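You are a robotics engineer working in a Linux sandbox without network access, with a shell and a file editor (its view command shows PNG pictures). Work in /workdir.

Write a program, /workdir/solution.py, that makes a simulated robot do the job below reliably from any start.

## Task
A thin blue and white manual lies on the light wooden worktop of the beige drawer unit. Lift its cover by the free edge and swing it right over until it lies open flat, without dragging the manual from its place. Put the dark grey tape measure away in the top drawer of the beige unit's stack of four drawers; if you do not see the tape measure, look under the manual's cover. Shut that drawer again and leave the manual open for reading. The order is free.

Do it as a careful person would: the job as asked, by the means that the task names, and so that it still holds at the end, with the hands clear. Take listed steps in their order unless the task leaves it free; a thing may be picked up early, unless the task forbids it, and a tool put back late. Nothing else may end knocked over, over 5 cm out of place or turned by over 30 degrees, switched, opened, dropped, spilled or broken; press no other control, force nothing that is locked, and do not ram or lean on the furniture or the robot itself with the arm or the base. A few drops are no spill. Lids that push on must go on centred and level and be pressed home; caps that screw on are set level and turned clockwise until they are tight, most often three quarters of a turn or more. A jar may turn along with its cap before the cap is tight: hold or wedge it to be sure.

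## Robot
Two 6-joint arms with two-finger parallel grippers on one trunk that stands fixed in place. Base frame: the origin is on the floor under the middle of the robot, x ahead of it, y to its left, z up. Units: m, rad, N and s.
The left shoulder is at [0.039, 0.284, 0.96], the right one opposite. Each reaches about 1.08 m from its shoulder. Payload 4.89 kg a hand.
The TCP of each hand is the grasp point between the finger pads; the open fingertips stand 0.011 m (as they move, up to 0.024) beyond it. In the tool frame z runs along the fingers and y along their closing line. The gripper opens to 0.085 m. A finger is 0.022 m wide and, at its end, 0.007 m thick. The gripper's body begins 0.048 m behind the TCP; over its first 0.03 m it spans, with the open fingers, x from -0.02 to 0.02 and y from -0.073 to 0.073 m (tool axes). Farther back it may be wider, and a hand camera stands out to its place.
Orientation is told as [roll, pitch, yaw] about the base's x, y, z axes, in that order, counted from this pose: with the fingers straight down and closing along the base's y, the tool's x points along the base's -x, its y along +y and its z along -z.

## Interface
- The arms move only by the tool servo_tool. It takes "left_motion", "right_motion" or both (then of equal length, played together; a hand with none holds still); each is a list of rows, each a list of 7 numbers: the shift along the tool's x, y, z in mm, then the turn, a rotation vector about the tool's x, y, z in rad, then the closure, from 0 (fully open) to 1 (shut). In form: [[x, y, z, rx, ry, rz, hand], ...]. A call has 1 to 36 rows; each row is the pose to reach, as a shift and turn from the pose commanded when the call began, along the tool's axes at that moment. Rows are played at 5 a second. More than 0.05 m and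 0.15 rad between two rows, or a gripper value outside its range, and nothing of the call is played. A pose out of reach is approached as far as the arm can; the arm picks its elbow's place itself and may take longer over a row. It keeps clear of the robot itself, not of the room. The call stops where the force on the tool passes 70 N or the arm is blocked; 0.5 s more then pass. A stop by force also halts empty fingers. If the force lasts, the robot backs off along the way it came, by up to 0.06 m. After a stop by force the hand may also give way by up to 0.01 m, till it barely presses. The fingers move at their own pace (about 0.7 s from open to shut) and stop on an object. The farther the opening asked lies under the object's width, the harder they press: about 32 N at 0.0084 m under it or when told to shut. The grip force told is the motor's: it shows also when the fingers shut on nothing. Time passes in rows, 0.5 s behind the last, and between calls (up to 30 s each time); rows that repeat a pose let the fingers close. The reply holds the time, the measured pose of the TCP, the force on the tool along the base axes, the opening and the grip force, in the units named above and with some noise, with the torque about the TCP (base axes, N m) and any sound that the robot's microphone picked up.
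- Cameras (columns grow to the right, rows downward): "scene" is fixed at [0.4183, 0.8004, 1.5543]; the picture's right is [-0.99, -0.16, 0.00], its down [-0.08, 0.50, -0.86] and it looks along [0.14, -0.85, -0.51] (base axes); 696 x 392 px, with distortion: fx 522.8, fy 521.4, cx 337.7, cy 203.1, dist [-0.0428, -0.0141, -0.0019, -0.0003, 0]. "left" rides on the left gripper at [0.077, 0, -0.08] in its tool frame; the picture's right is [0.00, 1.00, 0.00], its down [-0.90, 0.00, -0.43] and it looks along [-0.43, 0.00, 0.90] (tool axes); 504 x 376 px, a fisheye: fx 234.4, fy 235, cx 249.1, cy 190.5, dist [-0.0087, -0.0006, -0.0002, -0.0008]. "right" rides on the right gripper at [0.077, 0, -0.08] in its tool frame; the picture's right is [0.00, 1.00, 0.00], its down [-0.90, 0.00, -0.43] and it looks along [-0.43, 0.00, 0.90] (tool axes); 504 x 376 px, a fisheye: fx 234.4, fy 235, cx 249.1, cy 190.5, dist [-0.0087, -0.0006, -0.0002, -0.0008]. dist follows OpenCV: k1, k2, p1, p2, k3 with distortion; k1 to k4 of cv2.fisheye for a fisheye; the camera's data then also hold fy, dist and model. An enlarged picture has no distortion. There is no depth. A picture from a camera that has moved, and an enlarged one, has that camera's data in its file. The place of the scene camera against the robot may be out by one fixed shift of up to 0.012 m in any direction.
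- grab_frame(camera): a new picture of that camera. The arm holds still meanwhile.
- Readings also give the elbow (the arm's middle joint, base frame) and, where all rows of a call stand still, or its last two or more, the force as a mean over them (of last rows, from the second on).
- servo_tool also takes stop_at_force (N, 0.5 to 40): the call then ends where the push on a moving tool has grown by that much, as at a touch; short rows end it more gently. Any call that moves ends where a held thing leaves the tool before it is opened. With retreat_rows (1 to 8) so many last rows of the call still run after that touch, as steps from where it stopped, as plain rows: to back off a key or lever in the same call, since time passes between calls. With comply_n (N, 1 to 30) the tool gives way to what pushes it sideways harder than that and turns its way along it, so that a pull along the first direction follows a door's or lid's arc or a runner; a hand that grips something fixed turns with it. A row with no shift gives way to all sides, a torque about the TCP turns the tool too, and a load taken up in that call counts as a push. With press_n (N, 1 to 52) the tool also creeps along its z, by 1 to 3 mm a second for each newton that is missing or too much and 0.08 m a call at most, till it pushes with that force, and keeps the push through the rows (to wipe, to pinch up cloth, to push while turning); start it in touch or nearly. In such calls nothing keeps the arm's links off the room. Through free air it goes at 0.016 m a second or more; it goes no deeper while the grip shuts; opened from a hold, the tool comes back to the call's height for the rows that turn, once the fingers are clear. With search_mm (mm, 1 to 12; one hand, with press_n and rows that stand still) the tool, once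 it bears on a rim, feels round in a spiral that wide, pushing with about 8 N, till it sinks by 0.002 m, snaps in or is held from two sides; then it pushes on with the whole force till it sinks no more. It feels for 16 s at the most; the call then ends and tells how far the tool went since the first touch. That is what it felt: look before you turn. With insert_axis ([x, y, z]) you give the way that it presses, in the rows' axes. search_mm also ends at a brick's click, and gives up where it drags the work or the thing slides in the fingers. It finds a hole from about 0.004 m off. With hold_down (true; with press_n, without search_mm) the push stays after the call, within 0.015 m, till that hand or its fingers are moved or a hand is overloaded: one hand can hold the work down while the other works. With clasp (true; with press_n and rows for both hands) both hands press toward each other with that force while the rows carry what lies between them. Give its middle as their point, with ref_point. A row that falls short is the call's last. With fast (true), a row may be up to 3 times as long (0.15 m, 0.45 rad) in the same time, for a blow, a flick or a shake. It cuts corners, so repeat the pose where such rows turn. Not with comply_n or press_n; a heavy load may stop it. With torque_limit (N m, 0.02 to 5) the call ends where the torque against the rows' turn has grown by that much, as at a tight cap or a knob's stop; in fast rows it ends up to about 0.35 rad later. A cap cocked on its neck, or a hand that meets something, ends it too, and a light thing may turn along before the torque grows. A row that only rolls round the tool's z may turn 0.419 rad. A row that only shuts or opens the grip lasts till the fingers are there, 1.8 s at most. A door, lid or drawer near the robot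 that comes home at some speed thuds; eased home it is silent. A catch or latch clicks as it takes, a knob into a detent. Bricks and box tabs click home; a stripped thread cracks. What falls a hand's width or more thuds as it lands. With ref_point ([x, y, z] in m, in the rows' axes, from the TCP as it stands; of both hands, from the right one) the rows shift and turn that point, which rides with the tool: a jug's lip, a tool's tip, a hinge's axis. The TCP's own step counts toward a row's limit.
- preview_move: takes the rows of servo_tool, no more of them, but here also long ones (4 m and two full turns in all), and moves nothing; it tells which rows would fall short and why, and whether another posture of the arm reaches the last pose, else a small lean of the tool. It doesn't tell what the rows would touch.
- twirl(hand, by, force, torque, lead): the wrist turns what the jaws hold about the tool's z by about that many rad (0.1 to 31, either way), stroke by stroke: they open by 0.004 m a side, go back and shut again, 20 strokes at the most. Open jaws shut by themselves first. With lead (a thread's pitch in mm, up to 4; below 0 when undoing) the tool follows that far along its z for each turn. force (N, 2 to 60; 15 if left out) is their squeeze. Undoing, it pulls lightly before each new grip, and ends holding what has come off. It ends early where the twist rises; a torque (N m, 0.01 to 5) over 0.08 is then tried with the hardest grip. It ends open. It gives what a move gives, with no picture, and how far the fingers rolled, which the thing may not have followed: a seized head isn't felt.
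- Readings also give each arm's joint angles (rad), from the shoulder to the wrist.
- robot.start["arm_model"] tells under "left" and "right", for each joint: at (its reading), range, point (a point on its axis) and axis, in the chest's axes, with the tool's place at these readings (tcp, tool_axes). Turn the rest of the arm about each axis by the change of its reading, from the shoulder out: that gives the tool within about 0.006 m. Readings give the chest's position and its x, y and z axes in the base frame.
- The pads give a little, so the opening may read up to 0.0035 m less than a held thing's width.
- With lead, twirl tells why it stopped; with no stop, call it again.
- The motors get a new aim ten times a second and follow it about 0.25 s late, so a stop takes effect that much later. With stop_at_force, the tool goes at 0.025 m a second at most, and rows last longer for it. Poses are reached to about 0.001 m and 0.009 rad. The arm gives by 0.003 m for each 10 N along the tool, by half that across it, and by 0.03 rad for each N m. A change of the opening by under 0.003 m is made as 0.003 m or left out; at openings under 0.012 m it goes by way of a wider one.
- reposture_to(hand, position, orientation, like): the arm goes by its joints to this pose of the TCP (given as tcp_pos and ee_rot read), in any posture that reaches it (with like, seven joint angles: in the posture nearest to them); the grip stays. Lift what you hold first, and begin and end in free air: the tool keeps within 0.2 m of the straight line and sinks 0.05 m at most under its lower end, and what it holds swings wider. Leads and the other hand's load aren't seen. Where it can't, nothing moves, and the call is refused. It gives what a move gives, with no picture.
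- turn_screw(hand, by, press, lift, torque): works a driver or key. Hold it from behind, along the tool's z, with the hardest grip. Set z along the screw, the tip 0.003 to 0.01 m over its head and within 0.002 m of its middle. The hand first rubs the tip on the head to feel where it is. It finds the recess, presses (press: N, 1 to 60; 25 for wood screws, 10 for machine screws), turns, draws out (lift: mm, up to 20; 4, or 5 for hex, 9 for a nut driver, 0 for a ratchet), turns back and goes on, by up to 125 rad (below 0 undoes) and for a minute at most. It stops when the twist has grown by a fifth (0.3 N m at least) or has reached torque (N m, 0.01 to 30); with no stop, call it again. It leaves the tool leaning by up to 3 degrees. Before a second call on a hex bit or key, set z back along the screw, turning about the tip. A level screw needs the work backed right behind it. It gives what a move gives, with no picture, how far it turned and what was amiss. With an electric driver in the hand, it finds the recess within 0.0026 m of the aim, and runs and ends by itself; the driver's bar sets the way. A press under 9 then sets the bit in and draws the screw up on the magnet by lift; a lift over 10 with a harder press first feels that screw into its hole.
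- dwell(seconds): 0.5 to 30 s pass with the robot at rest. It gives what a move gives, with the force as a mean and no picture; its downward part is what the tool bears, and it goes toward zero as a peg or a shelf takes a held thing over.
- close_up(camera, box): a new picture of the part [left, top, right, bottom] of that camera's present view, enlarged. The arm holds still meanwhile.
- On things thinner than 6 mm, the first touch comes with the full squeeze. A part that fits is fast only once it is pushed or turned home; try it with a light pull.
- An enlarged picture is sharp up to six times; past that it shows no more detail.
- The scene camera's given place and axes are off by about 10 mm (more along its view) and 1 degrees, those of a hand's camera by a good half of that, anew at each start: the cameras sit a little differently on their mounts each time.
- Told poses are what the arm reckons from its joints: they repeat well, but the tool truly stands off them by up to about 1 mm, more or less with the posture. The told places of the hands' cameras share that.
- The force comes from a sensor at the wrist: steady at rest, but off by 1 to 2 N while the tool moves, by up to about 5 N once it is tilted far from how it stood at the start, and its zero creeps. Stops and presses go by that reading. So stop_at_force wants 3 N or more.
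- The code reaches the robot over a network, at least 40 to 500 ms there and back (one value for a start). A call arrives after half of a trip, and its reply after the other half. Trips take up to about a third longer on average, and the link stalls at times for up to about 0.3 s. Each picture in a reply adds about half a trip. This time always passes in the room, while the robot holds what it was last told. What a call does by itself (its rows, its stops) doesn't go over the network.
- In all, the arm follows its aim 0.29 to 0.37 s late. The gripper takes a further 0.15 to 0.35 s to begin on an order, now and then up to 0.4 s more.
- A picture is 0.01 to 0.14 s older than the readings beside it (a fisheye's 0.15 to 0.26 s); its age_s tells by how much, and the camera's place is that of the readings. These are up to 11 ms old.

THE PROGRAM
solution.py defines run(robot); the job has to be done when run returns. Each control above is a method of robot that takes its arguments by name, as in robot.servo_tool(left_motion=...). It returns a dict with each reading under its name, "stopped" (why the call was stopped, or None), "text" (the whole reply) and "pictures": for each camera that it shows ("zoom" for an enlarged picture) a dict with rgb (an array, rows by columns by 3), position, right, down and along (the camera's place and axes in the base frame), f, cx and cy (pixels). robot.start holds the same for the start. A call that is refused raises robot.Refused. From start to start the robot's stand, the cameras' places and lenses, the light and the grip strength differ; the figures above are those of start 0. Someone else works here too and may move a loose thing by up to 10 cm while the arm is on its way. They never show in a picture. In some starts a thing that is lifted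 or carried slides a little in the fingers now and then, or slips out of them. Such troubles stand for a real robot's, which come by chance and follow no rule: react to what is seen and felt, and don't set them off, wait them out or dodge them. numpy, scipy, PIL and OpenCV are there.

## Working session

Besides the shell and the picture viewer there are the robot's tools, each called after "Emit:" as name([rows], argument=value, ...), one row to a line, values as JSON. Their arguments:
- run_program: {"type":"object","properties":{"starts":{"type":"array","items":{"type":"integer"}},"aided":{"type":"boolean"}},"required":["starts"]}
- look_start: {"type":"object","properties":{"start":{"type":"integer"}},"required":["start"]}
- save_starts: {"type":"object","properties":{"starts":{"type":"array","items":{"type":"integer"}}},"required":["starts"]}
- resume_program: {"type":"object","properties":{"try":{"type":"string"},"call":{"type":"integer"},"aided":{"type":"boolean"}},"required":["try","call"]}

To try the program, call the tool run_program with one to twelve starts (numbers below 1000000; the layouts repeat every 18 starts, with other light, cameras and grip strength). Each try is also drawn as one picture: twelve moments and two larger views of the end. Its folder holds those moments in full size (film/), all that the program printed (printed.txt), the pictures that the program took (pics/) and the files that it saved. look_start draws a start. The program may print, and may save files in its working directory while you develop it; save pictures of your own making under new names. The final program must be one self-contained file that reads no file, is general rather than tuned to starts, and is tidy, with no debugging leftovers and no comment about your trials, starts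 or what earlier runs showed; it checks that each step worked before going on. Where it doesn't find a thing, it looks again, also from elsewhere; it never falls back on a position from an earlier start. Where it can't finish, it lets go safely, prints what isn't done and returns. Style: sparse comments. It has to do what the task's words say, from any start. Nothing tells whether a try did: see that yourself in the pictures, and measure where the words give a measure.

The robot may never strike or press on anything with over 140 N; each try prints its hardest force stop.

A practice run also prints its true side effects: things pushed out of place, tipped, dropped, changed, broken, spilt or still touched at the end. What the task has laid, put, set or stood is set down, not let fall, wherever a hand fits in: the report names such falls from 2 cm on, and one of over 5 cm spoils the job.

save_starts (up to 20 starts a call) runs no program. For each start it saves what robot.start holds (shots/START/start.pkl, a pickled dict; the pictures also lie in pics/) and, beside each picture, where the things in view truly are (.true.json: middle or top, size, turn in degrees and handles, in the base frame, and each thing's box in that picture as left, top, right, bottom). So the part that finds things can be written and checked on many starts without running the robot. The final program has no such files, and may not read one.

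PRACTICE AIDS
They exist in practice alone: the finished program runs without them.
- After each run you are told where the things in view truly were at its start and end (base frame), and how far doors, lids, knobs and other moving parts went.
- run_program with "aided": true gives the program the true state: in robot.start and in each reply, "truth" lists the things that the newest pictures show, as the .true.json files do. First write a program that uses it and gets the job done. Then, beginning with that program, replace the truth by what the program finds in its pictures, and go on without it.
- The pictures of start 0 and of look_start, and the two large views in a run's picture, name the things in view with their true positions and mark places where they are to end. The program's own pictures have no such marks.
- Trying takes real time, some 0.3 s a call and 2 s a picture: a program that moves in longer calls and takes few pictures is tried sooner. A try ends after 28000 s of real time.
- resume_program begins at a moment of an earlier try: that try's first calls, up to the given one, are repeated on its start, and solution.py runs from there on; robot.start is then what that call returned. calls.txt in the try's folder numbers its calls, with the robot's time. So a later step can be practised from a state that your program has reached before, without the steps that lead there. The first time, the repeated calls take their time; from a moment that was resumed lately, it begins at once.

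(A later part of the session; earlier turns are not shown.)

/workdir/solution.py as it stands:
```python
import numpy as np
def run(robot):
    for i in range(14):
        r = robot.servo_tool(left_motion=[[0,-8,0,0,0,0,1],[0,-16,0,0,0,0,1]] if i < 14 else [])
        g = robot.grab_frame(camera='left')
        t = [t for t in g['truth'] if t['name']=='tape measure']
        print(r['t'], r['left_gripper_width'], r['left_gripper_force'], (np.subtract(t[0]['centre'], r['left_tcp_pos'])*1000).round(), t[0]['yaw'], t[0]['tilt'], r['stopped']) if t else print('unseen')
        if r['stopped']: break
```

```bash
cd /workdir && ls -la src dev && wc -l src/*.py && cat dev/build.sh && cat src/e_job.py
```

```text
dev:
total 68
drwxr-xr-x  2 agent agent 4096 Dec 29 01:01 .
drwxr-xr-x 10 agent agent 4096 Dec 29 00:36 ..
-rw-r--r--  1 agent agent 6456 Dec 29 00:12 aided.py
-rw-r--r--  1 agent agent 2643 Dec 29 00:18 base.py
-rwxr-xr-x  1 agent agent  220 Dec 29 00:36 build.sh
-rw-r--r--  1 agent agent 1072 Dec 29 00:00 cam.py
-rw-r--r--  1 agent agent 2084 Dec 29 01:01 data.py
-rw-r--r--  1 agent agent 1538 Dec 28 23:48 kin.py
-rw-r--r--  1 agent agent 1138 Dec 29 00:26 logs.py
-rw-r--r--  1 agent agent  437 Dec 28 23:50 mont.py
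-rw-r--r--  1 agent agent  274 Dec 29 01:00 pp.py
-rw-r--r--  1 agent agent 2490 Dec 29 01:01 stress.py
-rw-r--r--  1 agent agent 1106 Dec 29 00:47 summ.py
-rw-r--r--  1 agent agent  790 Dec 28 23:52 t1.py
-rw-r--r--  1 agent agent  576 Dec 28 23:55 t2.py
-rw-r--r--  1 agent agent 1937 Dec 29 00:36 wrap.py

src:
total 56
drwxr-xr-x  2 agent agent  4096 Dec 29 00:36 .
drwxr-xr-x 10 agent agent  4096 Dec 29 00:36 ..
-rw-r--r--  1 agent agent  5257 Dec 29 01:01 a_geometry.py
-rw-r--r--  1 agent agent  7390 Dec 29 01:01 b_manual.py
-rw-r--r--  1 agent agent  6874 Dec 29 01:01 c_things.py
-rw-r--r--  1 agent agent  5032 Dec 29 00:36 d_arm.py
-rw-r--r--  1 agent agent 15473 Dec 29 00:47 e_job.py
  137 src/a_geometry.py
  143 src/b_manual.py
  130 src/c_things.py
   99 src/d_arm.py
  345 src/e_job.py
  854 total
#!/bin/sh
cd /workdir
cat src/a_geometry.py src/b_manual.py src/c_things.py src/d_arm.py src/e_job.py > solution.py
[ "$1" = dev ] && cat dev/wrap.py >> solution.py
python3 -m py_compile solution.py && wc -l solution.py


class Job:
    """The left hand works the manual and the tape measure, the right hand the drawer."""

    OVERLOOK = rot("y", -15) @ DOWN
    LEFT_LOOKOUTS = ([0.52, 0.22, 1.2], [0.56, 0.05, 1.22], [0.56, 0.40, 1.22], [0.66, 0.16, 1.16])
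    RIGHT_LOOKOUTS = ([0.42, -0.20, 1.15], [0.42, -0.06, 1.10], [0.42, -0.38, 1.10])
    LEVEL_POSITION, LEVEL_JOINTS = [0.5, -0.2, 1.05], [0.35, 0.1, 0.0, 2.1, 0.7, -1.9, -1.57]
    ROUND_BAR, TAPE_GRIP_HEIGHT = 0.64, 0.026
    OPENING, LEAST_OPENING = 0.28, 0.26

    def __init__(self, robot):
        self.left, self.right = Arm(robot, "left"), Arm(robot, "right")
        self.manual = self.survey = self.front = self.axes = self.bar = self.shut_at = None
        self.opening = 0.0
        self.drawer_moved = False

    # The manual

    def open_manual(self):
        for _ in range(5):
            self.find_manual()
            if self.pinch_cover():
                self.swing_cover()
                if self.lies_open():
                    return
        raise Failure("the cover does not lie open")

    def find_manual(self):
        for lookout in self.LEFT_LOOKOUTS * 2:
            self.left.travel((lookout, self.OVERLOOK, 0))
            self.survey = self.left.look()
            for box in blue_patches(self.survey)[:3]:
                view = self.left.zoom(self.survey, box, 0)
                manual = spot_manual(view)
                if manual:
                    if self.measure_manual(fit_manual([view], manual)[0]):
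                        return
                    break
        raise Failure("the manual is not to be seen")

    def measure_manual(self, manual):
        """Fit the manual in three views from different sides, which also calibrates the left camera."""
        views = []
        for offset, turn in (([-0.12, -0.08, 0.16], rot("x", 15) @ rot("y", -20)),
                             ([-0.11, 0.0, 0.17], rot("z", -40) @ rot("y", -15)),
                             ([-0.10, 0.08, 0.14], rot("x", -40) @ rot("y", -25))):
            self.left.travel((manual.cover().mean(0) + offset, turn @ DOWN))
            views.append(self.left.look_at(manual.corners(), 20))
        manual, mount, agreement = fit_manual(views, manual, True, (30, 20, 12, 8, 5, 4, 3))
        if agreement < 0.7:
            return False
        self.manual, self.left.mount, self.survey.mount = manual, mount, mount
        return True

    def on_cover(self, angle, radius=PAGE_WIDTH - 0.002):
        """The hand's pose for a pinch on the free edge, with the cover at this angle."""
        manual = self.manual
        position = manual.hinge - 0.05 * manual.along + radius * manual.outward(angle) + 0.001 * Z
        return position, manual.axes @ rot("x", angle - 90) @ rot("y", -30) @ DOWN

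    def pinch_cover(self):
        arm, angle = self.left, self.manual.angle
        if angle < 15:
            raise Failure("there is no room for a finger under the cover")
        ready, rotation = self.on_cover(angle, PAGE_WIDTH + 0.052)
        ready = ready - 0.03 * self.manual.along
        arm.travel((ready, rotation, 0.5))
        if lies_in_place(arm.look(), self.manual):
            if arm.move(self.on_cover(angle), step=0.015, stop_at_force=6):
                arm.move(*[(arm.aim, rotation, closure) for closure in (0.6, 0.7, 0.8, 0.9, 1, 1, 1)])
                if arm.holds(0.003, 0.0023):
                    return True
            arm.grip(0.5)
        arm.travel((ready, rotation), (ready + 0.12 * Z, rotation))
        return False

    def swing_cover(self):
        """Swing the cover past upright, then let it down on one open finger."""
        arm, manual = self.left, self.manual
        swung = arm.move(*[self.on_cover(angle) for angle in np.linspace(manual.angle, 120, 24)])
        arm.grip(0.8)
        position, rotation = arm.aim, arm.attitude
        if swung:
            aside = rotation[:, 1] * FULL_OPENING / 2

            def lowered(angle, closure=0.0):
                return self.on_cover(angle, PAGE_WIDTH - 0.005)[0] + aside * (1 - closure), rotation, closure

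            swung = arm.move(*[lowered(120, closure) for closure in np.linspace(0.7, 0, 8)],
                             *[lowered(angle) for angle in np.linspace(120, 173, 16)])
        if swung:
            arm.move((arm.aim - 0.025 * manual.across, rotation), step=0.004)
            arm.travel((arm.aim + 0.1 * Z - 0.03 * manual.along, rotation))
        else:
            clear = arm.aim - 0.05 * arm.attitude[:, 2]
            arm.travel((clear, arm.attitude), (clear + 0.08 * Z, arm.attitude))

    def lies_open(self):
        manual = Manual([*self.manual.pose[:4], 178])
        for offset in ([-0.06, 0.03, 0.2], [-0.1, -0.04, 0.22]):
            self.left.travel((manual.hinge + offset, self.OVERLOOK, 0))
            view = self.left.look_at(manual.corners(), 25)
            seen, _, agreement = fit_manual([view], manual, reaches=(24, 16, 10, 6, 4, 3))
            if agreement > 0.55 and seen.angle > 171 and seen.likeness(view) > 0.7:
                return True
        return False

    # The drawer

    def find_handle(self):
        unit = worktop_front(self.survey, self.manual)
        for lookout in self.LEFT_LOOKOUTS:
            if unit is None:
                self.left.travel((lookout, self.OVERLOOK))
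                unit = worktop_front(self.left.look(), self.manual)
        if unit is None:
            raise Failure("the front of the unit is not to be seen")
        self.front, self.axes = unit
        for lookout in self.RIGHT_LOOKOUTS:
            self.right.travel((lookout, self.OVERLOOK, 0))
            handle = stack_top_handle(self.right.look(), *unit)
            if handle is not None:
                return handle
        raise Failure("the stack of four drawers is not to be seen")

    def facing_drawer(self, roll=180, tilt=0):
        """The hand's rotation toward the drawer; at a roll of 0 or 180 the fingers close vertically."""
        return self.axes @ rot("y", tilt) @ rot("x", roll) @ tool_frame(X, Y)

    def measure_bar(self, handle, rolls):
        """The handle's upper bar, from two views half a turn apart, in which the camera's mount error cancels."""
        stand = handle - 0.16 * self.axes[:, 0] + 0.015 * Z
        middles = []
        for roll in rolls:
            self.right.travel((stand, self.facing_drawer(roll), 0))
            if roll % 180 == 0:
                view = self.right.look_at(handle_corners(handle, self.axes), 40)
                middles.append(measure_handle(view, handle, self.axes))
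        if any(middle is None for middle in middles) or np.linalg.norm(middles[0] - middles[1]) > 0.05:
            return None
        return np.mean(middles, 0) + (HANDLE_HEIGHT - HANDLE_BAR) / 2 * Z

    def open_drawer(self):
        handle = self.find_handle()
        self.right.reposture(self.LEVEL_POSITION, self.facing_drawer(0), self.LEVEL_JOINTS)
        for attempt in range(4):
            rolls = (180, 90, 0, 90, 180) if attempt else (0, 90, 180)
            self.bar = self.measure_bar(handle - 0.008 * attempt * self.axes[:, 0], rolls)
            if self.bar is not None and self.take_handle() and self.pull_drawer():
                return
            self.shut_drawer()
        raise Failure("the drawer did not come open")

    def take_handle(self):
        arm, into = self.right, self.axes[:, 0]
        arm.travel((self.bar - 0.075 * into, self.facing_drawer(), self.ROUND_BAR))
        self.resting_force = arm.force
        if arm.touch(0.08 * into, 5):
            self.shut_at = arm.position
            arm.move((arm.aim - 0.0015 * into, arm.attitude))
            arm.grip(1)
            if arm.holds(HANDLE_BAR, 0.004):
                return True
            arm.grip(self.ROUND_BAR)
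        arm.travel((self.bar - 0.1 * into, self.facing_drawer()))
        return False

    def pull_drawer(self):
        """Pull in short stretches that give way sideways; near the trunk the hand has to tilt."""
        arm, into = self.right, self.axes[:, 0]
        self.drawer_moved, self.opening, tilt = True, 0.0, 0
        while self.opening < self.OPENING - 0.005:
            stretch = min(0.05 if self.opening else 0.03, self.OPENING - self.opening)
            push = arm.force - self.resting_force
            goal = arm.aim - stretch * into + 0.0001 * (push - into * (push @ into))
            if not arm.can_reach((goal - 0.01 * into, arm.attitude)):
                if self.opening > self.LEAST_OPENING or tilt > 15:
                    break
                tilt = 20 if tilt else 13
                arm.grip(self.ROUND_BAR)
                self.tilt_at_bar(tilt)
                self.resting_force = arm.force
                arm.grip(1)
            else:
                arm.move((goal, arm.attitude), step=0.01 if self.opening else 0.0015)
                self.opening += stretch
            if arm.stopped or not arm.holds(HANDLE_BAR, 0.004):
                self.opening = 0.0
                break
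        arm.grip(self.ROUND_BAR)
        return self.opening > self.LEAST_OPENING

    def tilt_at_bar(self, tilt):
        """Tilt the open hand about its fingertips."""
        arm, rotation = self.right, self.facing_drawer(tilt=tilt)
        tips = arm.aim + 0.016 * arm.attitude[:, 2] - 0.003 * self.axes[:, 0]
        arm.travel((tips - 0.016 * rotation[:, 2], rotation))

    def shut_drawer(self):
        if not self.drawer_moved:
            return
        arm, into = self.right, self.axes[:, 0]
        arm.grip(self.ROUND_BAR)

        def gap():
            return (self.shut_at - arm.position) @ into

        if gap() > 0.13:
            arm.move((arm.aim + 0.015 * into, arm.attitude), step=0.004)
            arm.move((arm.aim + (gap() - 0.1) * into, arm.attitude), step=0.01)
        self.tilt_at_bar(0)
        if gap() > 0.02:
            arm.move((self.shut_at - 0.02 * into, self.facing_drawer()), step=0.008)
        for force in (25, 35, 40):
            arm.touch((gap() + 0.02) * into, force, step=0.0015)
            if gap() < 0.002:
                self.drawer_moved = False
                break
        arm.travel((arm.aim - 0.12 * into, arm.attitude))
        if self.drawer_moved:
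            raise Failure("the drawer does not go home")

    # The tape measure

    def stow_tape(self):
        if self.manual is None:
            raise Failure("the worktop is not known")
        if self.find_tape() is None:
            raise Failure("the tape measure is not to be seen")
        self.open_drawer()
        spot = self.find_spot()
        for _ in range(6):
            tape = self.find_tape()
            if tape is None:
                break
            if self.pick_tape(tape) and self.set_in_drawer(spot):
                break
            self.let_go()
        if not self.tape_in_drawer():
            raise Failure("the tape measure is not seen in the drawer")

    def find_tape(self):
        level = self.manual.hinge[2]
        for offset in ([-0.06, 0.04, 0.2], [-0.18, -0.12, 0.22], [-0.16, 0.2, 0.22], [-0.02, -0.1, 0.22]):
            self.left.travel((self.manual.hinge + offset, self.OVERLOOK, 0))
            view = self.left.look()
            for guess in spot_tape(view, level)[:3]:
                tape = measure_tape(self.left.zoom(view, view.project(guess + box_corners([0.12, 0.12, 0.04]))), guess, level)
                if tape is not None:
                    return tape
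        return None

    def pick_tape(self, tape):
        arm, level = self.left, self.manual.hinge[2]
        for _ in range(3):
            grasp = np.array([tape[0], tape[1], level + self.TAPE_GRIP_HEIGHT])
            rotation = rot("z", tape[2]) @ rot("y", -20) @ DOWN
            arm.travel((grasp - 0.065 * rotation[:, 2], rotation, 0))
            view = arm.look()
            seen = next((measure_tape(view, guess, level) for guess in spot_tape(view, level)), None)
            if seen is None:
                return False
            settled = np.linalg.norm(seen[:2] - tape[:2]) < 0.006 and abs(wrap(seen[2] - tape[2], 180)) < 6
            tape = seen
            if settled:
                break
        grasp[:2] = tape[:2]
        if not settled or not arm.move((grasp, rotation), step=0.02, stop_at_force=6):
            return False
        arm.grip(1)
        return (arm.holds(TAPE_SIZE[1], 0.006) and arm.move((grasp + 0.04 * Z, rotation), step=0.01)
                and arm.holds(TAPE_SIZE[1], 0.006))

    def drawer_floor(self):
        """The point of the open drawer's floor level that lies under the handle."""
        into = self.axes[:, 0]
        return self.bar + into * ((self.shut_at - self.bar) @ into + 0.014 - self.opening) - FLOOR_BELOW_BAR * Z

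    def look_into_drawer(self, side):
        floor = self.drawer_floor()
        self.left.travel((floor + self.axes @ [0.18, side, 0.31], DOWN, 0))
        return self.left.look_at(floor + (box_corners([0.24, DRAWER_WIDTH, 0]) + 0.15 * X) @ self.axes.T)

    def find_spot(self):
        """A bare place that leaves the hand and its camera room from the drawer's walls and the worktop."""
        depths, reach = (0.168, self.opening - 0.085), DRAWER_WIDTH / 2 - 0.095
        for side in (-0.05, 0.05):
            spot = clearest_spot(self.look_into_drawer(side), self.drawer_floor(), self.axes, depths, (-reach, reach))
            if spot is not None:
                return spot
        raise Failure("no bare place is seen in the drawer")

    def set_in_drawer(self, spot):
        arm = self.left
        rotation, height = self.axes @ rot("y", -20) @ DOWN, arm.aim[2] * Z
        brink = self.bar + 0.05 * self.axes[:, 0]
        if not arm.move((brink * [1, 1, 0] + height, rotation), (spot * [1, 1, 0] + height, rotation),
                        (spot + (self.TAPE_GRIP_HEIGHT + 0.05) * Z, rotation), step=0.025):
            return False
        if not arm.holds(TAPE_SIZE[1], 0.012) or not arm.touch(-0.075 * Z, 4):
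            return False
        arm.grip(0.1)
        arm.travel((arm.aim + 0.22 * Z, rotation))
        return True

    def tape_in_drawer(self):
        floor = self.drawer_floor()
        for side in (-0.05, 0.05):
            for place in spot_tape(self.look_into_drawer(side), floor[2]):
                depth, across, _ = (place - floor) @ self.axes
                if 0.03 < depth < 0.4 and abs(across) < DRAWER_WIDTH / 2:
                    return True
        return False

    # The end of a step

    def let_go(self):
        """Set down what the left hand holds, and lift it clear."""
        arm = self.left
        if arm.closure == 1 and arm.width > 0.02:
            arm.touch(-0.25 * Z, 4)
        if arm.closure > 0.1:
            arm.grip(0.1)
        if self.manual and arm.aim[2] < self.manual.worktop + 0.15:
            arm.move((arm.aim * [1, 1, 0] + (self.manual.worktop + 0.15) * Z, arm.attitude))

    def check_manual(self):
        if self.manual and not self.lies_open():
            raise Failure("the manual is not seen lying open")


def run(robot):
    job = Job(robot)
    steps = (("opening the manual", job.open_manual),
             ("putting the tape measure away", job.stow_tape),
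             ("leaving the manual open", job.check_manual),
             ("shutting the drawer", job.shut_drawer))
    for name, step in steps:
        try:
            step()
        except (Failure, robot.Refused) as reason:
            print(f"Not done: {name}: {reason}")
            job.let_go()
```

```bash
cd /workdir && cat src/a_geometry.py src/d_arm.py
```

```text
"""Open the manual, put the tape measure away in the top drawer and shut the drawer."""
from itertools import product

import cv2
import numpy as np
from scipy.ndimage import gaussian_filter, map_coordinates
from scipy.optimize import least_squares, minimize
from scipy.spatial.transform import Rotation

X, Y, Z = np.eye(3)
DOWN = np.diag([-1.0, 1.0, -1.0])
FULL_OPENING = 0.085

# Sizes of the things, in m.
PAGE_LENGTH, PAGE_WIDTH, HINGE_HEIGHT, BAND_DEPTH = 0.210, 0.148, 0.004, 0.043
TAPE_SIZE, DISC_RADIUS = np.array([0.070, 0.060, 0.030]), 0.0175
HANDLE_WIDTH, HANDLE_HEIGHT, HANDLE_DEPTH, HANDLE_BAR = 0.108, 0.054, 0.016, 0.014
DRAWER_WIDTH, FLOOR_BELOW_BAR = 0.43, 0.074


class Failure(Exception):
    """A step could not be done."""


def rot(axis, degrees):
    return Rotation.from_euler(axis, degrees, degrees=True).as_matrix()


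def tool_frame(z, x):
    return np.column_stack([x, np.cross(z, x), z])


def heading(vector):
    return np.degrees(np.arctan2(vector[1], vector[0]))


def wrap(degrees, period=360):
    return (degrees + period / 2) % period - period / 2


def box_corners(size):
    return np.array(list(product((-0.5, 0.5), repeat=3))) * size


class View:
    """A hand camera's picture. `mount` is the camera's shift and turn off its told place."""

    def __init__(self, picture, mount):
        self.picture, self.mount = picture, mount
        self.rgb = np.asarray(picture["rgb"], np.float32)
        self.size = np.array(self.rgb.shape[1::-1])
        self.focal = np.array([picture["f"], picture.get("fy", picture["f"])])
        self.centre = np.array([picture["cx"], picture["cy"]])
        self.fisheye = picture.get("model") == "fisheye"

    def placement(self, mount=None):
        mount = self.mount if mount is None else mount
        axes = np.column_stack([self.picture[k] for k in ("right", "down", "along")])
        return self.picture["position"] + axes @ mount[:3], axes @ Rotation.from_rotvec(mount[3:]).as_matrix()

    def lens_gain(self, angle):
        return np.polyval([*self.picture["dist"][::-1], 1], np.minimum(angle, 1.6) ** 2)

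    def project(self, points, mount=None):
        position, axes = self.placement(mount)
        local = (np.asarray(points) - position) @ axes
        if self.fisheye:
            radius = np.hypot(local[..., :1], local[..., 1:2]) + 1e-12
            angle = np.arctan2(radius, local[..., 2:])
            scale = angle * self.lens_gain(angle) / radius
        else:
            scale = 1 / np.maximum(local[..., 2:], 1e-3)
        return self.centre + self.focal * local[..., :2] * scale

    def rays(self, pixels):
        flat = (np.asarray(pixels, float) - self.centre) / self.focal
        radius = np.linalg.norm(flat, axis=-1, keepdims=True) + 1e-12
        angle = radius / self.lens_gain(radius / self.lens_gain(radius)) if self.fisheye else np.arctan(radius)
        return np.concatenate([flat / radius * np.sin(angle), np.cos(angle)], -1) @ self.placement()[1].T

    def on_plane(self, pixels, point, normal=Z):
        position, rays = self.placement()[0], self.rays(pixels)
        return position + rays * ((point - position) @ normal / (rays @ normal))[..., None]

    def colours(self, points):
        """The colours at a grid of points; black where the picture does not reach."""
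        pixels = self.project(points).astype(np.float32)
        return cv2.remap(self.rgb, pixels[..., 0], pixels[..., 1], cv2.INTER_LINEAR)


def grid(origin, u, us, v, vs):
    return origin + np.asarray(us)[:, None, None] * u + np.asarray(vs)[None, :, None] * v


def contrast(rgb, first, second):
    return (rgb[..., first] - rgb[..., second]) / (rgb[..., first] + rgb[..., second] + 10)


def is_blue(rgb, strength=0.25):
    return (contrast(rgb, 2, 0) > strength) & (contrast(rgb, 2, 1) > strength / 4) & (rgb[..., 2] > 70)


def is_white(rgb):
    return (rgb.min(-1) > 0.72 * rgb.max(-1)) & (rgb.min(-1) > 110)


def is_red(rgb):
    return (contrast(rgb, 0, 1) > 0.28) & (np.abs(contrast(rgb, 1, 2)) < 0.2) & (rgb[..., 0] > 70)


def is_wood(rgb):
    return (contrast(rgb, 0, 2) > 0.12) & (contrast(rgb, 1, 2) > 0.08) & (contrast(rgb, 0, 1) > -0.02)


def morph(mask, operation, size):
    kernel = cv2.getStructuringElement(cv2.MORPH_ELLIPSE, (int(size) | 1,) * 2)
    return cv2.morphologyEx(mask.astype(np.uint8), operation, kernel)


def blobs(mask, min_area):
    """The outlines of a mask's patches, the largest first."""
    outlines = cv2.findContours(mask.astype(np.uint8), cv2.RETR_EXTERNAL, cv2.CHAIN_APPROX_NONE)[0]
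    outlines = sorted(outlines, key=cv2.contourArea, reverse=True)
    return [o[:, 0].astype(np.float32) for o in outlines if cv2.contourArea(o) >= min_area]


def fit_outline(view, outline, shape, guess, scale):
    """Fit the convex hull of the points shape(pose) to an outline. Gives the pose and the miss in px."""
    turns = np.linspace(0, 2 * np.pi, 32, endpoint=False)
    directions = np.array([np.cos(turns), np.sin(turns)])
    reach = (outline @ directions).max(0) + 0.5

    def misses(pose):
        return (view.project(shape(pose)) @ directions).max(0) - reach

    fit = least_squares(misses, guess, x_scale=scale, loss="soft_l1", f_scale=2.0, max_nfev=40)
    return fit.x, np.abs(fit.fun).mean()


class Arm:
    """One arm with its gripper and camera. A waypoint is (position, rotation) or (position, rotation, closure)."""

    def __init__(self, robot, side):
        self.robot, self.side = robot, side
        self.mount = np.zeros(6)
        self.read(robot.start)
        self.aim, self.attitude = self.position, self.rotation
        self.closure = max(0.0, 1 - self.width / FULL_OPENING)

    def read(self, reply):
        self.position = np.array(reply[f"{self.side}_tcp_pos"])
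        self.rotation = Rotation.from_euler("xyz", reply[f"{self.side}_ee_rot"]).as_matrix() @ DOWN
        self.force = np.array(reply[f"{self.side}_force"])
        self.width = reply[f"{self.side}_gripper_width"]

    def poses(self, waypoints, step):
        position, rotation, closure = self.aim, self.attitude, self.closure
        poses = []
        for goal, turned, *grip in waypoints:
            closure = grip[0] if grip else closure
            shift, turn = goal - position, Rotation.from_matrix(rotation.T @ turned).as_rotvec()
            count = max(1, int(np.ceil(max(np.linalg.norm(shift) / step, np.linalg.norm(turn) / 0.12))))
            poses += [(position + share * shift, rotation @ Rotation.from_rotvec(share * turn).as_matrix(), closure)
                      for share in np.arange(1, count + 1) / count]
            position, rotation = position + shift, turned
        return poses

    def motion(self, poses):
        rows = [[*(1000 * (position - self.aim) @ self.attitude),
                 *Rotation.from_matrix(self.attitude.T @ rotation).as_rotvec(), closure]
                for position, rotation, closure in poses]
        return {f"{self.side}_motion": np.array(rows, float).tolist()}

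    def can_reach(self, *waypoints):
        reply = self.robot.preview_move(**self.motion(self.poses(waypoints, 0.045)[-36:]))
        return "fall short" not in reply["text"]

    def move(self, *waypoints, step=0.04, **options):
        """Go through the waypoints. Gives True if the last was reached; else `stopped` tells why not."""
        poses = self.poses(waypoints, step)
        for first in range(0, len(poses), 36):
            part = poses[first:first + 36]
            reply = self.robot.servo_tool(**self.motion(part), **options)
            self.read(reply)
            self.aim, self.attitude, self.closure = part[-1]
            self.stopped = reply["stopped"]
            lag = Rotation.from_matrix(self.attitude.T @ self.rotation).magnitude()
            give = 0.006 + 0.0005 * np.linalg.norm(self.force)
            if not self.stopped and (np.linalg.norm(self.position - self.aim) > give or lag > 0.12):
                self.stopped = "out of reach"
            if self.stopped:
                self.aim, self.attitude = self.position, self.rotation
                return False
        return True

    def travel(self, *waypoints, step=0.04):
        """Go through free air, where the pose that is read also corrects the pose believed to be commanded."""
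        if not self.move(*waypoints, step=step):
            raise Failure(f"the {self.side} arm was stopped: {self.stopped}")
        lag = Rotation.from_matrix(self.attitude.T @ self.rotation).as_rotvec()
        self.aim = (self.aim + self.position) / 2
        self.attitude = self.attitude @ Rotation.from_rotvec(lag / 2).as_matrix()

    def touch(self, shift, force, step=0.02):
        """Go straight by `shift` until something pushes back with `force`. Gives True at a touch."""
        start, attitude = self.aim, self.attitude
        if self.move((start + shift, attitude), step=step, stop_at_force=force) or "as was asked" not in self.stopped:
            return False
        self.aim = start + shift * ((self.position - start) @ shift) / (shift @ shift)
        self.attitude = attitude
        return True

    def grip(self, closure):
        self.move(*[(self.aim, self.attitude, closure)] * 3)

    def holds(self, width, tolerance):
        return self.closure == 1 and abs(self.width - width) < tolerance

    def reposture(self, position, rotation, joints):
        orientation = Rotation.from_matrix(rotation @ DOWN).as_euler("xyz").tolist()
        self.read(self.robot.reposture_to(hand=self.side, position=list(position), orientation=orientation, like=joints))
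        self.aim, self.attitude = self.position, self.rotation

    def look(self):
        return View(self.robot.grab_frame(camera=self.side)["pictures"][self.side], self.mount)

    def zoom(self, view, pixels, margin=12):
        """An enlarged picture of the part of the present view that holds these pixels."""
        low = np.clip(pixels.min(0) - margin, 0, view.size - 40)
        high = np.clip(pixels.max(0) + margin, low + 39, view.size - 1)
        reply = self.robot.close_up(camera=self.side, box=[int(value) for value in (*low, *high)])
        return View(reply["pictures"]["zoom"], self.mount)

    def look_at(self, points, margin=12):
        view = self.look()
        return self.zoom(view, view.project(points), margin)
```

```bash
cd /workdir && cat src/b_manual.py src/c_things.py; cat dev/wrap.py dev/summ.py; cat solution.py | head -80
```

```text
class Manual:
    """The manual's pose: the middle of its hinge, the hinge's heading and the cover's angle."""

    SCALE = np.array([0.01, 0.01, 0.01, 5.0, 5.0])

    def __init__(self, pose):
        self.pose = np.array(pose, float)
        self.hinge, self.yaw, self.angle = self.pose[:3], pose[3], pose[4]
        self.axes = rot("z", self.yaw)
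        self.along, self.across = self.axes[:, 0], self.axes[:, 1]
        self.worktop = self.hinge[2] - HINGE_HEIGHT

    def outward(self, angle):
        return np.cos(np.radians(angle)) * self.across + np.sin(np.radians(angle)) * Z

    def leaf(self, angle, length=PAGE_LENGTH, rim=0.0):
        """The corners of a leaf at this angle, from the head end of the hinge on."""
        lengthwise = np.array([[rim], [length], [length], [rim]]) - PAGE_LENGTH / 2
        crosswise = np.array([[rim], [rim], [PAGE_WIDTH - rim], [PAGE_WIDTH - rim]])
        return self.hinge + lengthwise * self.along + crosswise * self.outward(angle)

    def cover(self):
        return self.leaf(self.angle) + 0.001 * self.outward(self.angle + 90)

    def band(self):
        return self.leaf(self.angle, BAND_DEPTH, 0.001) + 0.001 * self.outward(self.angle + 90)

    def back(self):
        return self.leaf(0) - 0.003 * Z

    def corners(self):
        return np.vstack([self.cover(), self.back()])

    def edges(self):
        """Pairs of points on the edges: the second of each lies toward the whiter side."""
        cover, back, band = self.cover(), self.back(), self.band()
        sides = [(cover, i, 1) for i in (1, 2)] + [(back, i, 1) for i in (1, 2, 3)]
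        if self.angle < 90:
            sides += [(cover, 0, 1)] + [(band, i, -1) for i in range(4)]
        else:
            sides += [(cover, 3, 1)]
        pairs = []
        for quad, i, sign in sides:
            start, end = quad[i], quad[(i + 1) % 4]
            points = start + np.linspace(0.06, 0.94, 16)[:, None] * (end - start)
            inward = sign * 0.002 * (quad[i - 1] - start)
            pairs.append(np.stack([points, points + inward, points + 0.002 * (end - start)], 1))
        return np.vstack(pairs)

    def likeness(self, view):
        """How much of the cover looks as it should in this view, from 0 to 1."""
        crosswise = np.linspace(0.01, PAGE_WIDTH - 0.01, 12)
        head = self.cover()[0]

        def strip(start, end):
            return view.colours(grid(head, self.along, np.linspace(start, end, 8), self.outward(self.angle), crosswise))

        if self.angle > 90:
            return is_white(strip(0.01, PAGE_LENGTH - 0.01)).mean()
        blank = (is_white(strip(0.048, 0.065)).mean() + is_white(strip(0.11, 0.16)).mean()) / 2
        return min(is_blue(strip(0.005, BAND_DEPTH - 0.005)).mean() / 0.6, blank)


def blue_patches(view):
    """Boxes round the blue patches of a wide view, those with most white about them first."""
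    blue = is_blue(view.rgb, 0.15)
    paper = is_white(view.rgb) & (view.rgb.min(-1) > 0.85 * np.percentile(view.rgb.min(-1), 90))
    patches = []
    for outline in blobs(morph(blue, cv2.MORPH_CLOSE, 5), 25):
        middle, span = outline.mean(0), max(np.ptp(outline, axis=0).max(), 36)
        low, high = np.maximum(middle - 0.8 * span, 0).astype(int), (middle + 0.8 * span).astype(int)
        window = np.s_[low[1]:high[1], low[0]:high[0]]
        score = paper[window].mean() * min(is_wood(view.rgb[window]).mean(), 0.3)
        patches.append((score, np.array([middle - 1.5 * span, middle + 1.5 * span])))
    return [box for score, box in sorted(patches, key=lambda patch: -patch[0]) if score > 0.002]


def spot_manual(view):
    """The manual with its cover still down, found by the cover's blue band; None if it is not in view."""
    best, best_score = None, 0.5
    position = view.placement()[0]
    for outline in blobs(morph(is_blue(view.rgb), cv2.MORPH_CLOSE, 3), 300)[:3]:
        ends = view.rays(cv2.boxPoints(cv2.minAreaRect(outline)))
        middle = position + PAGE_WIDTH / np.linalg.norm(ends[0] - ends[2]) * view.rays(outline.mean(0))
        for yaw in (0, 90, 180, 270):
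            hinge = middle - Manual([0, 0, 0, yaw, 30]).band().mean(0)
            pose, miss = fit_outline(view, outline, lambda p: Manual(p).band(), [*hinge, yaw, 30], Manual.SCALE)
            manual = Manual([*pose[:3], wrap(pose[3]), pose[4]])
            score = manual.likeness(view) - 0.1 * miss
            if -10 < manual.angle < 80 and manual.worktop < position[2] - 0.08 and score > best_score:
                best, best_score = manual, score
    return best


def match_edges(view, manual, mount, reach):
    """Find the manual's edges near where they are expected. Gives their numbers, pixels and normals."""
    pixels = view.project(manual.edges(), mount)
    at, inward, tangent = pixels[:, 0], pixels[:, 1] - pixels[:, 0], pixels[:, 2] - pixels[:, 0]
    normal = tangent[:, ::-1] * [1, -1] / np.linalg.norm(tangent, axis=1, keepdims=True)
    normal *= np.sign((normal * inward).sum(1, keepdims=True))
    steps = np.arange(-reach - 1, reach + 1.01, 0.25)
    line = at[:, None] + steps[:, None] * normal[:, None]
    profile = map_coordinates(gaussian_filter(view.rgb.min(-1), 0.8), [line[..., 1], line[..., 0]], order=1)
    rise = profile[:, 8:] - profile[:, :-8]
    peak = (rise * np.exp(-0.5 * (steps[4:-4] / reach) ** 2)).argmax(1)
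    strong = rise[np.arange(len(at)), peak] > 14
    inside = ((line > 1) & (line < view.size - 2)).all((1, 2))
    cover = view.project(manual.cover(), mount).astype(np.float32)
    hidden = np.array([cv2.pointPolygonTest(cover, tuple(p), True) > -3 for p in at])
    hidden[:32] = hidden[80:] = False
    found = np.flatnonzero(strong & inside & ~hidden)
    return found, (at + steps[4:-4][peak, None] * normal)[found], normal[found]


def fit_manual(views, manual, calibrate=False, reaches=(16, 10, 6, 4, 3)):
    """Fit the manual's edges in all views, and with `calibrate` the camera's mount too."""
    mount = views[0].mount
    spread = np.array([0.005] * 3 + [0.01] * 3)
    for reach in reaches:
        matches = [match_edges(view, manual, mount, reach) for view in views]

        def misses(x):
            points = Manual(x[:5]).edges()[:, 0]
            parts = [((view.project(points[found], x[5:] if calibrate else mount) - pixels) * normals).sum(1)
                     for view, (found, pixels, normals) in zip(views, matches)]
            return np.concatenate([*parts, (x[:5] - manual.pose) / Manual.SCALE / 5, x[5:] / spread[:len(x) - 5]])

        fit = least_squares(misses, np.r_[manual.pose, mount] if calibrate else manual.pose, loss="cauchy",
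                            f_scale=reach / 4, x_scale=np.r_[Manual.SCALE, spread] if calibrate else Manual.SCALE,
                            max_nfev=15)
        manual, mount = Manual(fit.x[:5]), fit.x[5:] if calibrate else mount
    count = sum(len(match[0]) for match in matches)
    agreement = (np.abs(fit.fun[:count]) < 1.5).sum() / len(views) / len(manual.edges())
    return manual, mount, agreement


def lies_in_place(view, manual):
    """Whether the side and the head of the manual's back leaf are where they were measured."""
    found, pixels, _ = match_edges(view, manual, view.mount, 8)
    close = found[np.linalg.norm(pixels - view.project(manual.edges()[found, 0]), axis=1) < 6]
    return all((close // 16 == side).sum() >= 6 for side in (3, 4))


def worktop_front(view, manual):
    """A point on the front of the unit and the unit's axes (x into it), from the long edges before the manual."""
    centre = manual.back().mean(0)
    depths = np.arange(-0.12, view.placement()[0][0] - centre[0] + 0.05, -0.002)
    if len(depths) < 20:
        return None

    def steps(yaw):
        axes = rot("z", yaw)
        rgb = view.colours(grid(centre, axes[:, 0], depths, axes[:, 1], np.arange(-0.4, 0.3, 0.005)))
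        shade = np.log(cv2.GaussianBlur(rgb, (0, 0), 1) + 20)
        return np.linalg.norm(np.median(shade[4:] - shade[:-4], axis=1), axis=1)

    yaw = max(np.arange(-30, 30.1, 1), key=lambda yaw: (steps(yaw) ** 2).sum())
    yaw = max(yaw + np.arange(-1, 1.01, 0.1), key=lambda yaw: (steps(yaw) ** 2).sum())
    edges = np.flatnonzero(steps(yaw) > 0.3)
    if not len(edges):
        return None
    axes = rot("z", yaw)
    return centre + (depths[edges[0] + 2] + 0.015) * axes[:, 0], axes


def stack_top_handle(view, front, axes):
    """The middle of the top handle in a stack of handles; None if no stack is seen."""
    step = 0.003
    points = grid(front, -Z, np.arange(0.0, 0.75, step), axes[:, 1], np.arange(-0.9, 0.6, step))
    rgb = cv2.GaussianBlur(view.colours(points), (0, 0), 0.8)
    beige = cv2.medianBlur(np.clip(rgb, 0, 255).astype(np.uint8), 61).astype(np.float32)
    brown = (rgb[..., 2] < 0.68 * beige[..., 2]) & (contrast(rgb, 0, 2) > contrast(beige, 0, 2) + 0.08)
    handles = []
    for outline in blobs(morph(morph(brown, cv2.MORPH_CLOSE, 3), cv2.MORPH_OPEN, 7), 120):
        width, height = np.ptp(outline, axis=0) * step
        if 0.7 < width / HANDLE_WIDTH < 1.5 and 0.4 < height / HANDLE_HEIGHT < 2.2:
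            column, row = ((outline.min(0) + outline.max(0)) / 2).astype(int)
            handles.append(points[row, column])
    for handle in sorted(handles, key=lambda point: -point[2]):
        stack = [other for other in handles if abs((other - handle) @ axes[:, 1]) < 0.035]
        if len(stack) >= 3 and front[2] - handle[2] < 0.18:
            return handle
    return None


def handle_corners(middle, axes):
    corners = box_corners([HANDLE_DEPTH, HANDLE_WIDTH, HANDLE_HEIGHT])
    return middle + np.vstack([corners * [1, 0.94, 1], corners * [1, 1, 0.88]]) @ axes.T


def measure_handle(view, guess, axes):
    """The middle of the handle that a close view shows near `guess`; None if there is none."""
    expected = view.project(guess)
    rgb = cv2.GaussianBlur(view.rgb, (0, 0), 1)
    tint = contrast(rgb, 0, 2)
    brown = (tint > np.median(tint) + 0.18) & (contrast(rgb, 0, 1) > 0.1)
    outlines = blobs(morph(morph(brown, cv2.MORPH_CLOSE, 5), cv2.MORPH_OPEN, 11), 3000)
    for outline in sorted(outlines, key=lambda o: np.linalg.norm(o.mean(0) - expected)):
        middle, miss = fit_outline(view, outline, lambda p: handle_corners(p, axes), guess, 0.01)
        if miss < 5 and np.all(np.abs((middle - guess) @ axes) < [0.06, 0.05, 0.05]):
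            return middle
    return None


def tape_corners(pose, level):
    """Points round the tape measure's rounded case, lying at (x, y, yaw) on this level."""
    rounded = [box_corners(TAPE_SIZE - 0.01 * (1 - axis)) for axis in (X, Y, Z)]
    return [pose[0], pose[1], level + TAPE_SIZE[2] / 2] + np.vstack(rounded) @ rot("z", pose[2]).T


def spot_tape(view, level):
    """Places on this level where a red disc lies on something dark, the likeliest first."""
    top = (level + TAPE_SIZE[2]) * Z
    turns = np.linspace(0, 2 * np.pi, 24, endpoint=False)
    circle = np.stack([np.cos(turns), np.sin(turns), 0 * turns], 1)
    found = []
    for outline in blobs(morph(is_red(view.rgb), cv2.MORPH_CLOSE, 3), 25):
        rim = view.on_plane(outline, top)
        middle = (rim.min(0) + rim.max(0)) / 2
        size = np.percentile(np.linalg.norm(rim - middle, axis=1), 75) / DISC_RADIUS
        if not 0.6 < size < 1.4 or (middle - view.placement()[0]) @ view.rays(outline[0]) < 0:
            continue
        disc, ring = view.colours(middle + np.array([0.013, 0.025])[:, None, None] * circle)
        grey = (ring[:, 0] < 0.7 * np.median(disc[:, 0])) & (np.ptp(ring, axis=1) < 35) & (ring.max(1) > 0)
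        if grey.mean() > 0.7:
            found.append((abs(size - 1) + 1 - grey.mean(), middle))
    return [middle for _, middle in sorted(found, key=lambda item: item[0])]


def measure_tape(view, guess, level):
    """The tape measure's (x, y, yaw), fitted to its dark outline near `guess`; None if it does not lie there."""
    top = np.array([guess[0], guess[1], level + TAPE_SIZE[2]])
    millimetre = np.linalg.norm(view.project(top + 0.001 * view.placement()[1][:, 0]) - view.project(top))
    red = gaussian_filter(view.rgb[..., 0], max(0.6, 0.9 * millimetre))
    along = np.linspace(0.1, 0.9, 6)[:, None, None]

    def sharpness(pose, reach):
        hull = cv2.convexHull(view.project(tape_corners(pose, level)).astype(np.float32))[:, 0]
        sides = np.roll(hull, -1, 0) - hull
        lengths = np.linalg.norm(sides, axis=1) + 1e-9
        outward = sides[:, ::-1] * [1, -1] / lengths[:, None] * reach * max(millimetre, 0.7)
        outer, inner = (map_coordinates(red, (hull + along * sides + sign * outward).T[::-1], order=1) for sign in (1, -1))
        return np.average(np.tanh(3 * (outer - inner) / (outer + inner + 1)).mean(1), weights=lengths)

    def refine(pose, reach):
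        simplex = pose + np.vstack([[0, 0, 0], np.diag([0.001, 0.001, 3]) * reach])
        return minimize(lambda p: -sharpness(p, reach), pose, method="Nelder-Mead",
                        options={"initial_simplex": simplex, "maxfev": 70}).x

    yaw = max(range(0, 180, 10), key=lambda yaw: sharpness([*top[:2], yaw], 5))
    poses = [refine(refine(np.array([*top[:2], start]), 4), 2) for start in (yaw, yaw + 90)]
    pose = max(poses, key=lambda pose: sharpness(pose, 2))
    if sharpness(pose, 3) < 0.45 or np.linalg.norm(pose[:2] - top[:2]) > 0.015:
        return None
    return np.array([pose[0], pose[1], wrap(pose[2], 180)])


def clearest_spot(view, origin, axes, depths, sides):
    """The middle of the barest piece of a pale floor, within these ranges from `origin`; None if all is taken."""
    step, margin = 0.001, 0.06
    points = grid(origin, axes[:, 0], np.arange(depths[0] - margin, depths[1] + margin, step),
                  axes[:, 1], np.arange(sides[0] - margin, sides[1] + margin, step))
    rgb = view.colours(points)
    shade = np.log(rgb.mean(-1) + 20)
    clutter = np.minimum(np.abs(gaussian_filter(shade, 1.5) - gaussian_filter(shade, 4)) / 0.02, 1)
    clutter[rgb.mean(-1) < 60] = 1
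    border = int(margin / step)
    inner = np.s_[border:-border, border:-border]
    load = gaussian_filter(cv2.blur(clutter, (100, 80)), 8)[inner]
    best = np.unravel_index(load.argmin(), load.shape)
    return points[inner][best] if load[best] < 0.6 else None


_run = run
def run(robot):
    import pickle, time, traceback
    out = open('out.txt', 'w'); pics = []
    import inspect
    class Rec:
        Refused = robot.Refused; start = robot.start
        def __getattr__(s, name):
            def call(**kw):
                who = '<'.join(f.function for f in inspect.stack()[1:6] if f.function not in ('run', '_run', '<module>', '<listcomp>', '<genexpr>'))
                r = getattr(robot, name)(**kw)
                h = 'left' if 'left_motion' in kw or 'left' in (kw.get('hand'), kw.get('camera')) else 'right'
                if h + '_tcp_pos' in r and name != 'preview_move':
                    print(name[:5], h, who, 't', r['t'], r[h + '_tcp_pos'], 'rot', r[h + '_ee_rot'], 'F', r[h + '_force'], 'w', r[h + '_gripper_width'], (r['stopped'] or '')[:90], r.get('heard') or '', file=out, flush=True)
                else: print(name[:5], h, who, r['text'][:110].replace('\n', ' ') if name == 'preview_move' else len(pics), file=out, flush=True)
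                for c, p in r.get('pictures', {}).items(): pics.append((who, c, p, r.get('truth')))
                return r
            return call
    g = globals(); np.set_printoptions(precision=4, suppress=True, linewidth=200)
    def spy(n):
        f = g[n]
        def w(*a, **k):
            r = f(*a, **k)
            show = lambda x: x.pose if isinstance(x, Manual) else x
            print('   =', n, *([show(x) for x in r] if isinstance(r, tuple) else [show(r)]), file=out, flush=True) if n != 'worktop_front' or r is None else print('   =', n, r[0], heading(r[1][:, 0]), file=out)
            return r
        g[n] = w
    saved = {n: g[n] for n in ('spot_manual', 'fit_manual', 'lies_in_place', 'worktop_front', 'stack_top_handle', 'measure_handle', 'spot_tape', 'measure_tape', 'clearest_spot')}
    for n in saved: spy(n)
    try: _run(Rec())
    finally:
        g.update(saved); pickle.dump(pics, open('pics.pkl', 'wb'))
import sys,glob,re
for d in sorted(glob.glob('/workdir/runs/%s_start*'%sys.argv[1]),key=lambda d:int(d.split('start')[1])):
    L=open(d+'/out.txt').read().split('\n'); o=[d.split('start')[1]]
    pos=lambda l:[float(x) for x in re.search(r't [\d.]+ \[(.*?)\]',l).group(1).split(',')]
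    for l in L:
        if 'touch<set_in' in l: o.append('set z%.3f w%s'%(pos(l)[2],l.split(' w ')[1][:6]))
        if 'touch<shut' in l: o.append('shut %.4f'%pos(l)[0])
        if 'touch<take' in l: o.append('take %.4f y%.4f z%.4f'%tuple(pos(l)))
        if ' w ' in l and l.startswith(('servo','repos')):
            tail=l.split(' w ')[1].split(' ',1)[1].strip()
            if tail and not ('touch<' in l and 'changed by' in tail and 'thud' not in tail): o.append('\n     !! '+l.split()[2][:40]+' '+str(pos(l))+' '+tail[-70:]+'\n    ')
        if l.startswith('   =') and (l.endswith(('None','False','[]'))): o.append('?'+l.split()[1])
    n=lambda k:sum(k in l for l in L)
    o.append('finds %d picks %d'%(n('travel<find_manual'),n('grip<pick_tape')))
    print(' | '.join(o),open(d+'/printed.txt').read().strip())
import numpy as np
def run(robot):
    for i in range(14):
        r = robot.servo_tool(left_motion=[[0,-8,0,0,0,0,1],[0,-16,0,0,0,0,1]] if i < 14 else [])
        g = robot.grab_frame(camera='left')
        t = [t for t in g['truth'] if t['name']=='tape measure']
        print(r['t'], r['left_gripper_width'], r['left_gripper_force'], (np.subtract(t[0]['centre'], r['left_tcp_pos'])*1000).round(), t[0]['yaw'], t[0]['tilt'], r['stopped']) if t else print('unseen')
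        if r['stopped']: break
```

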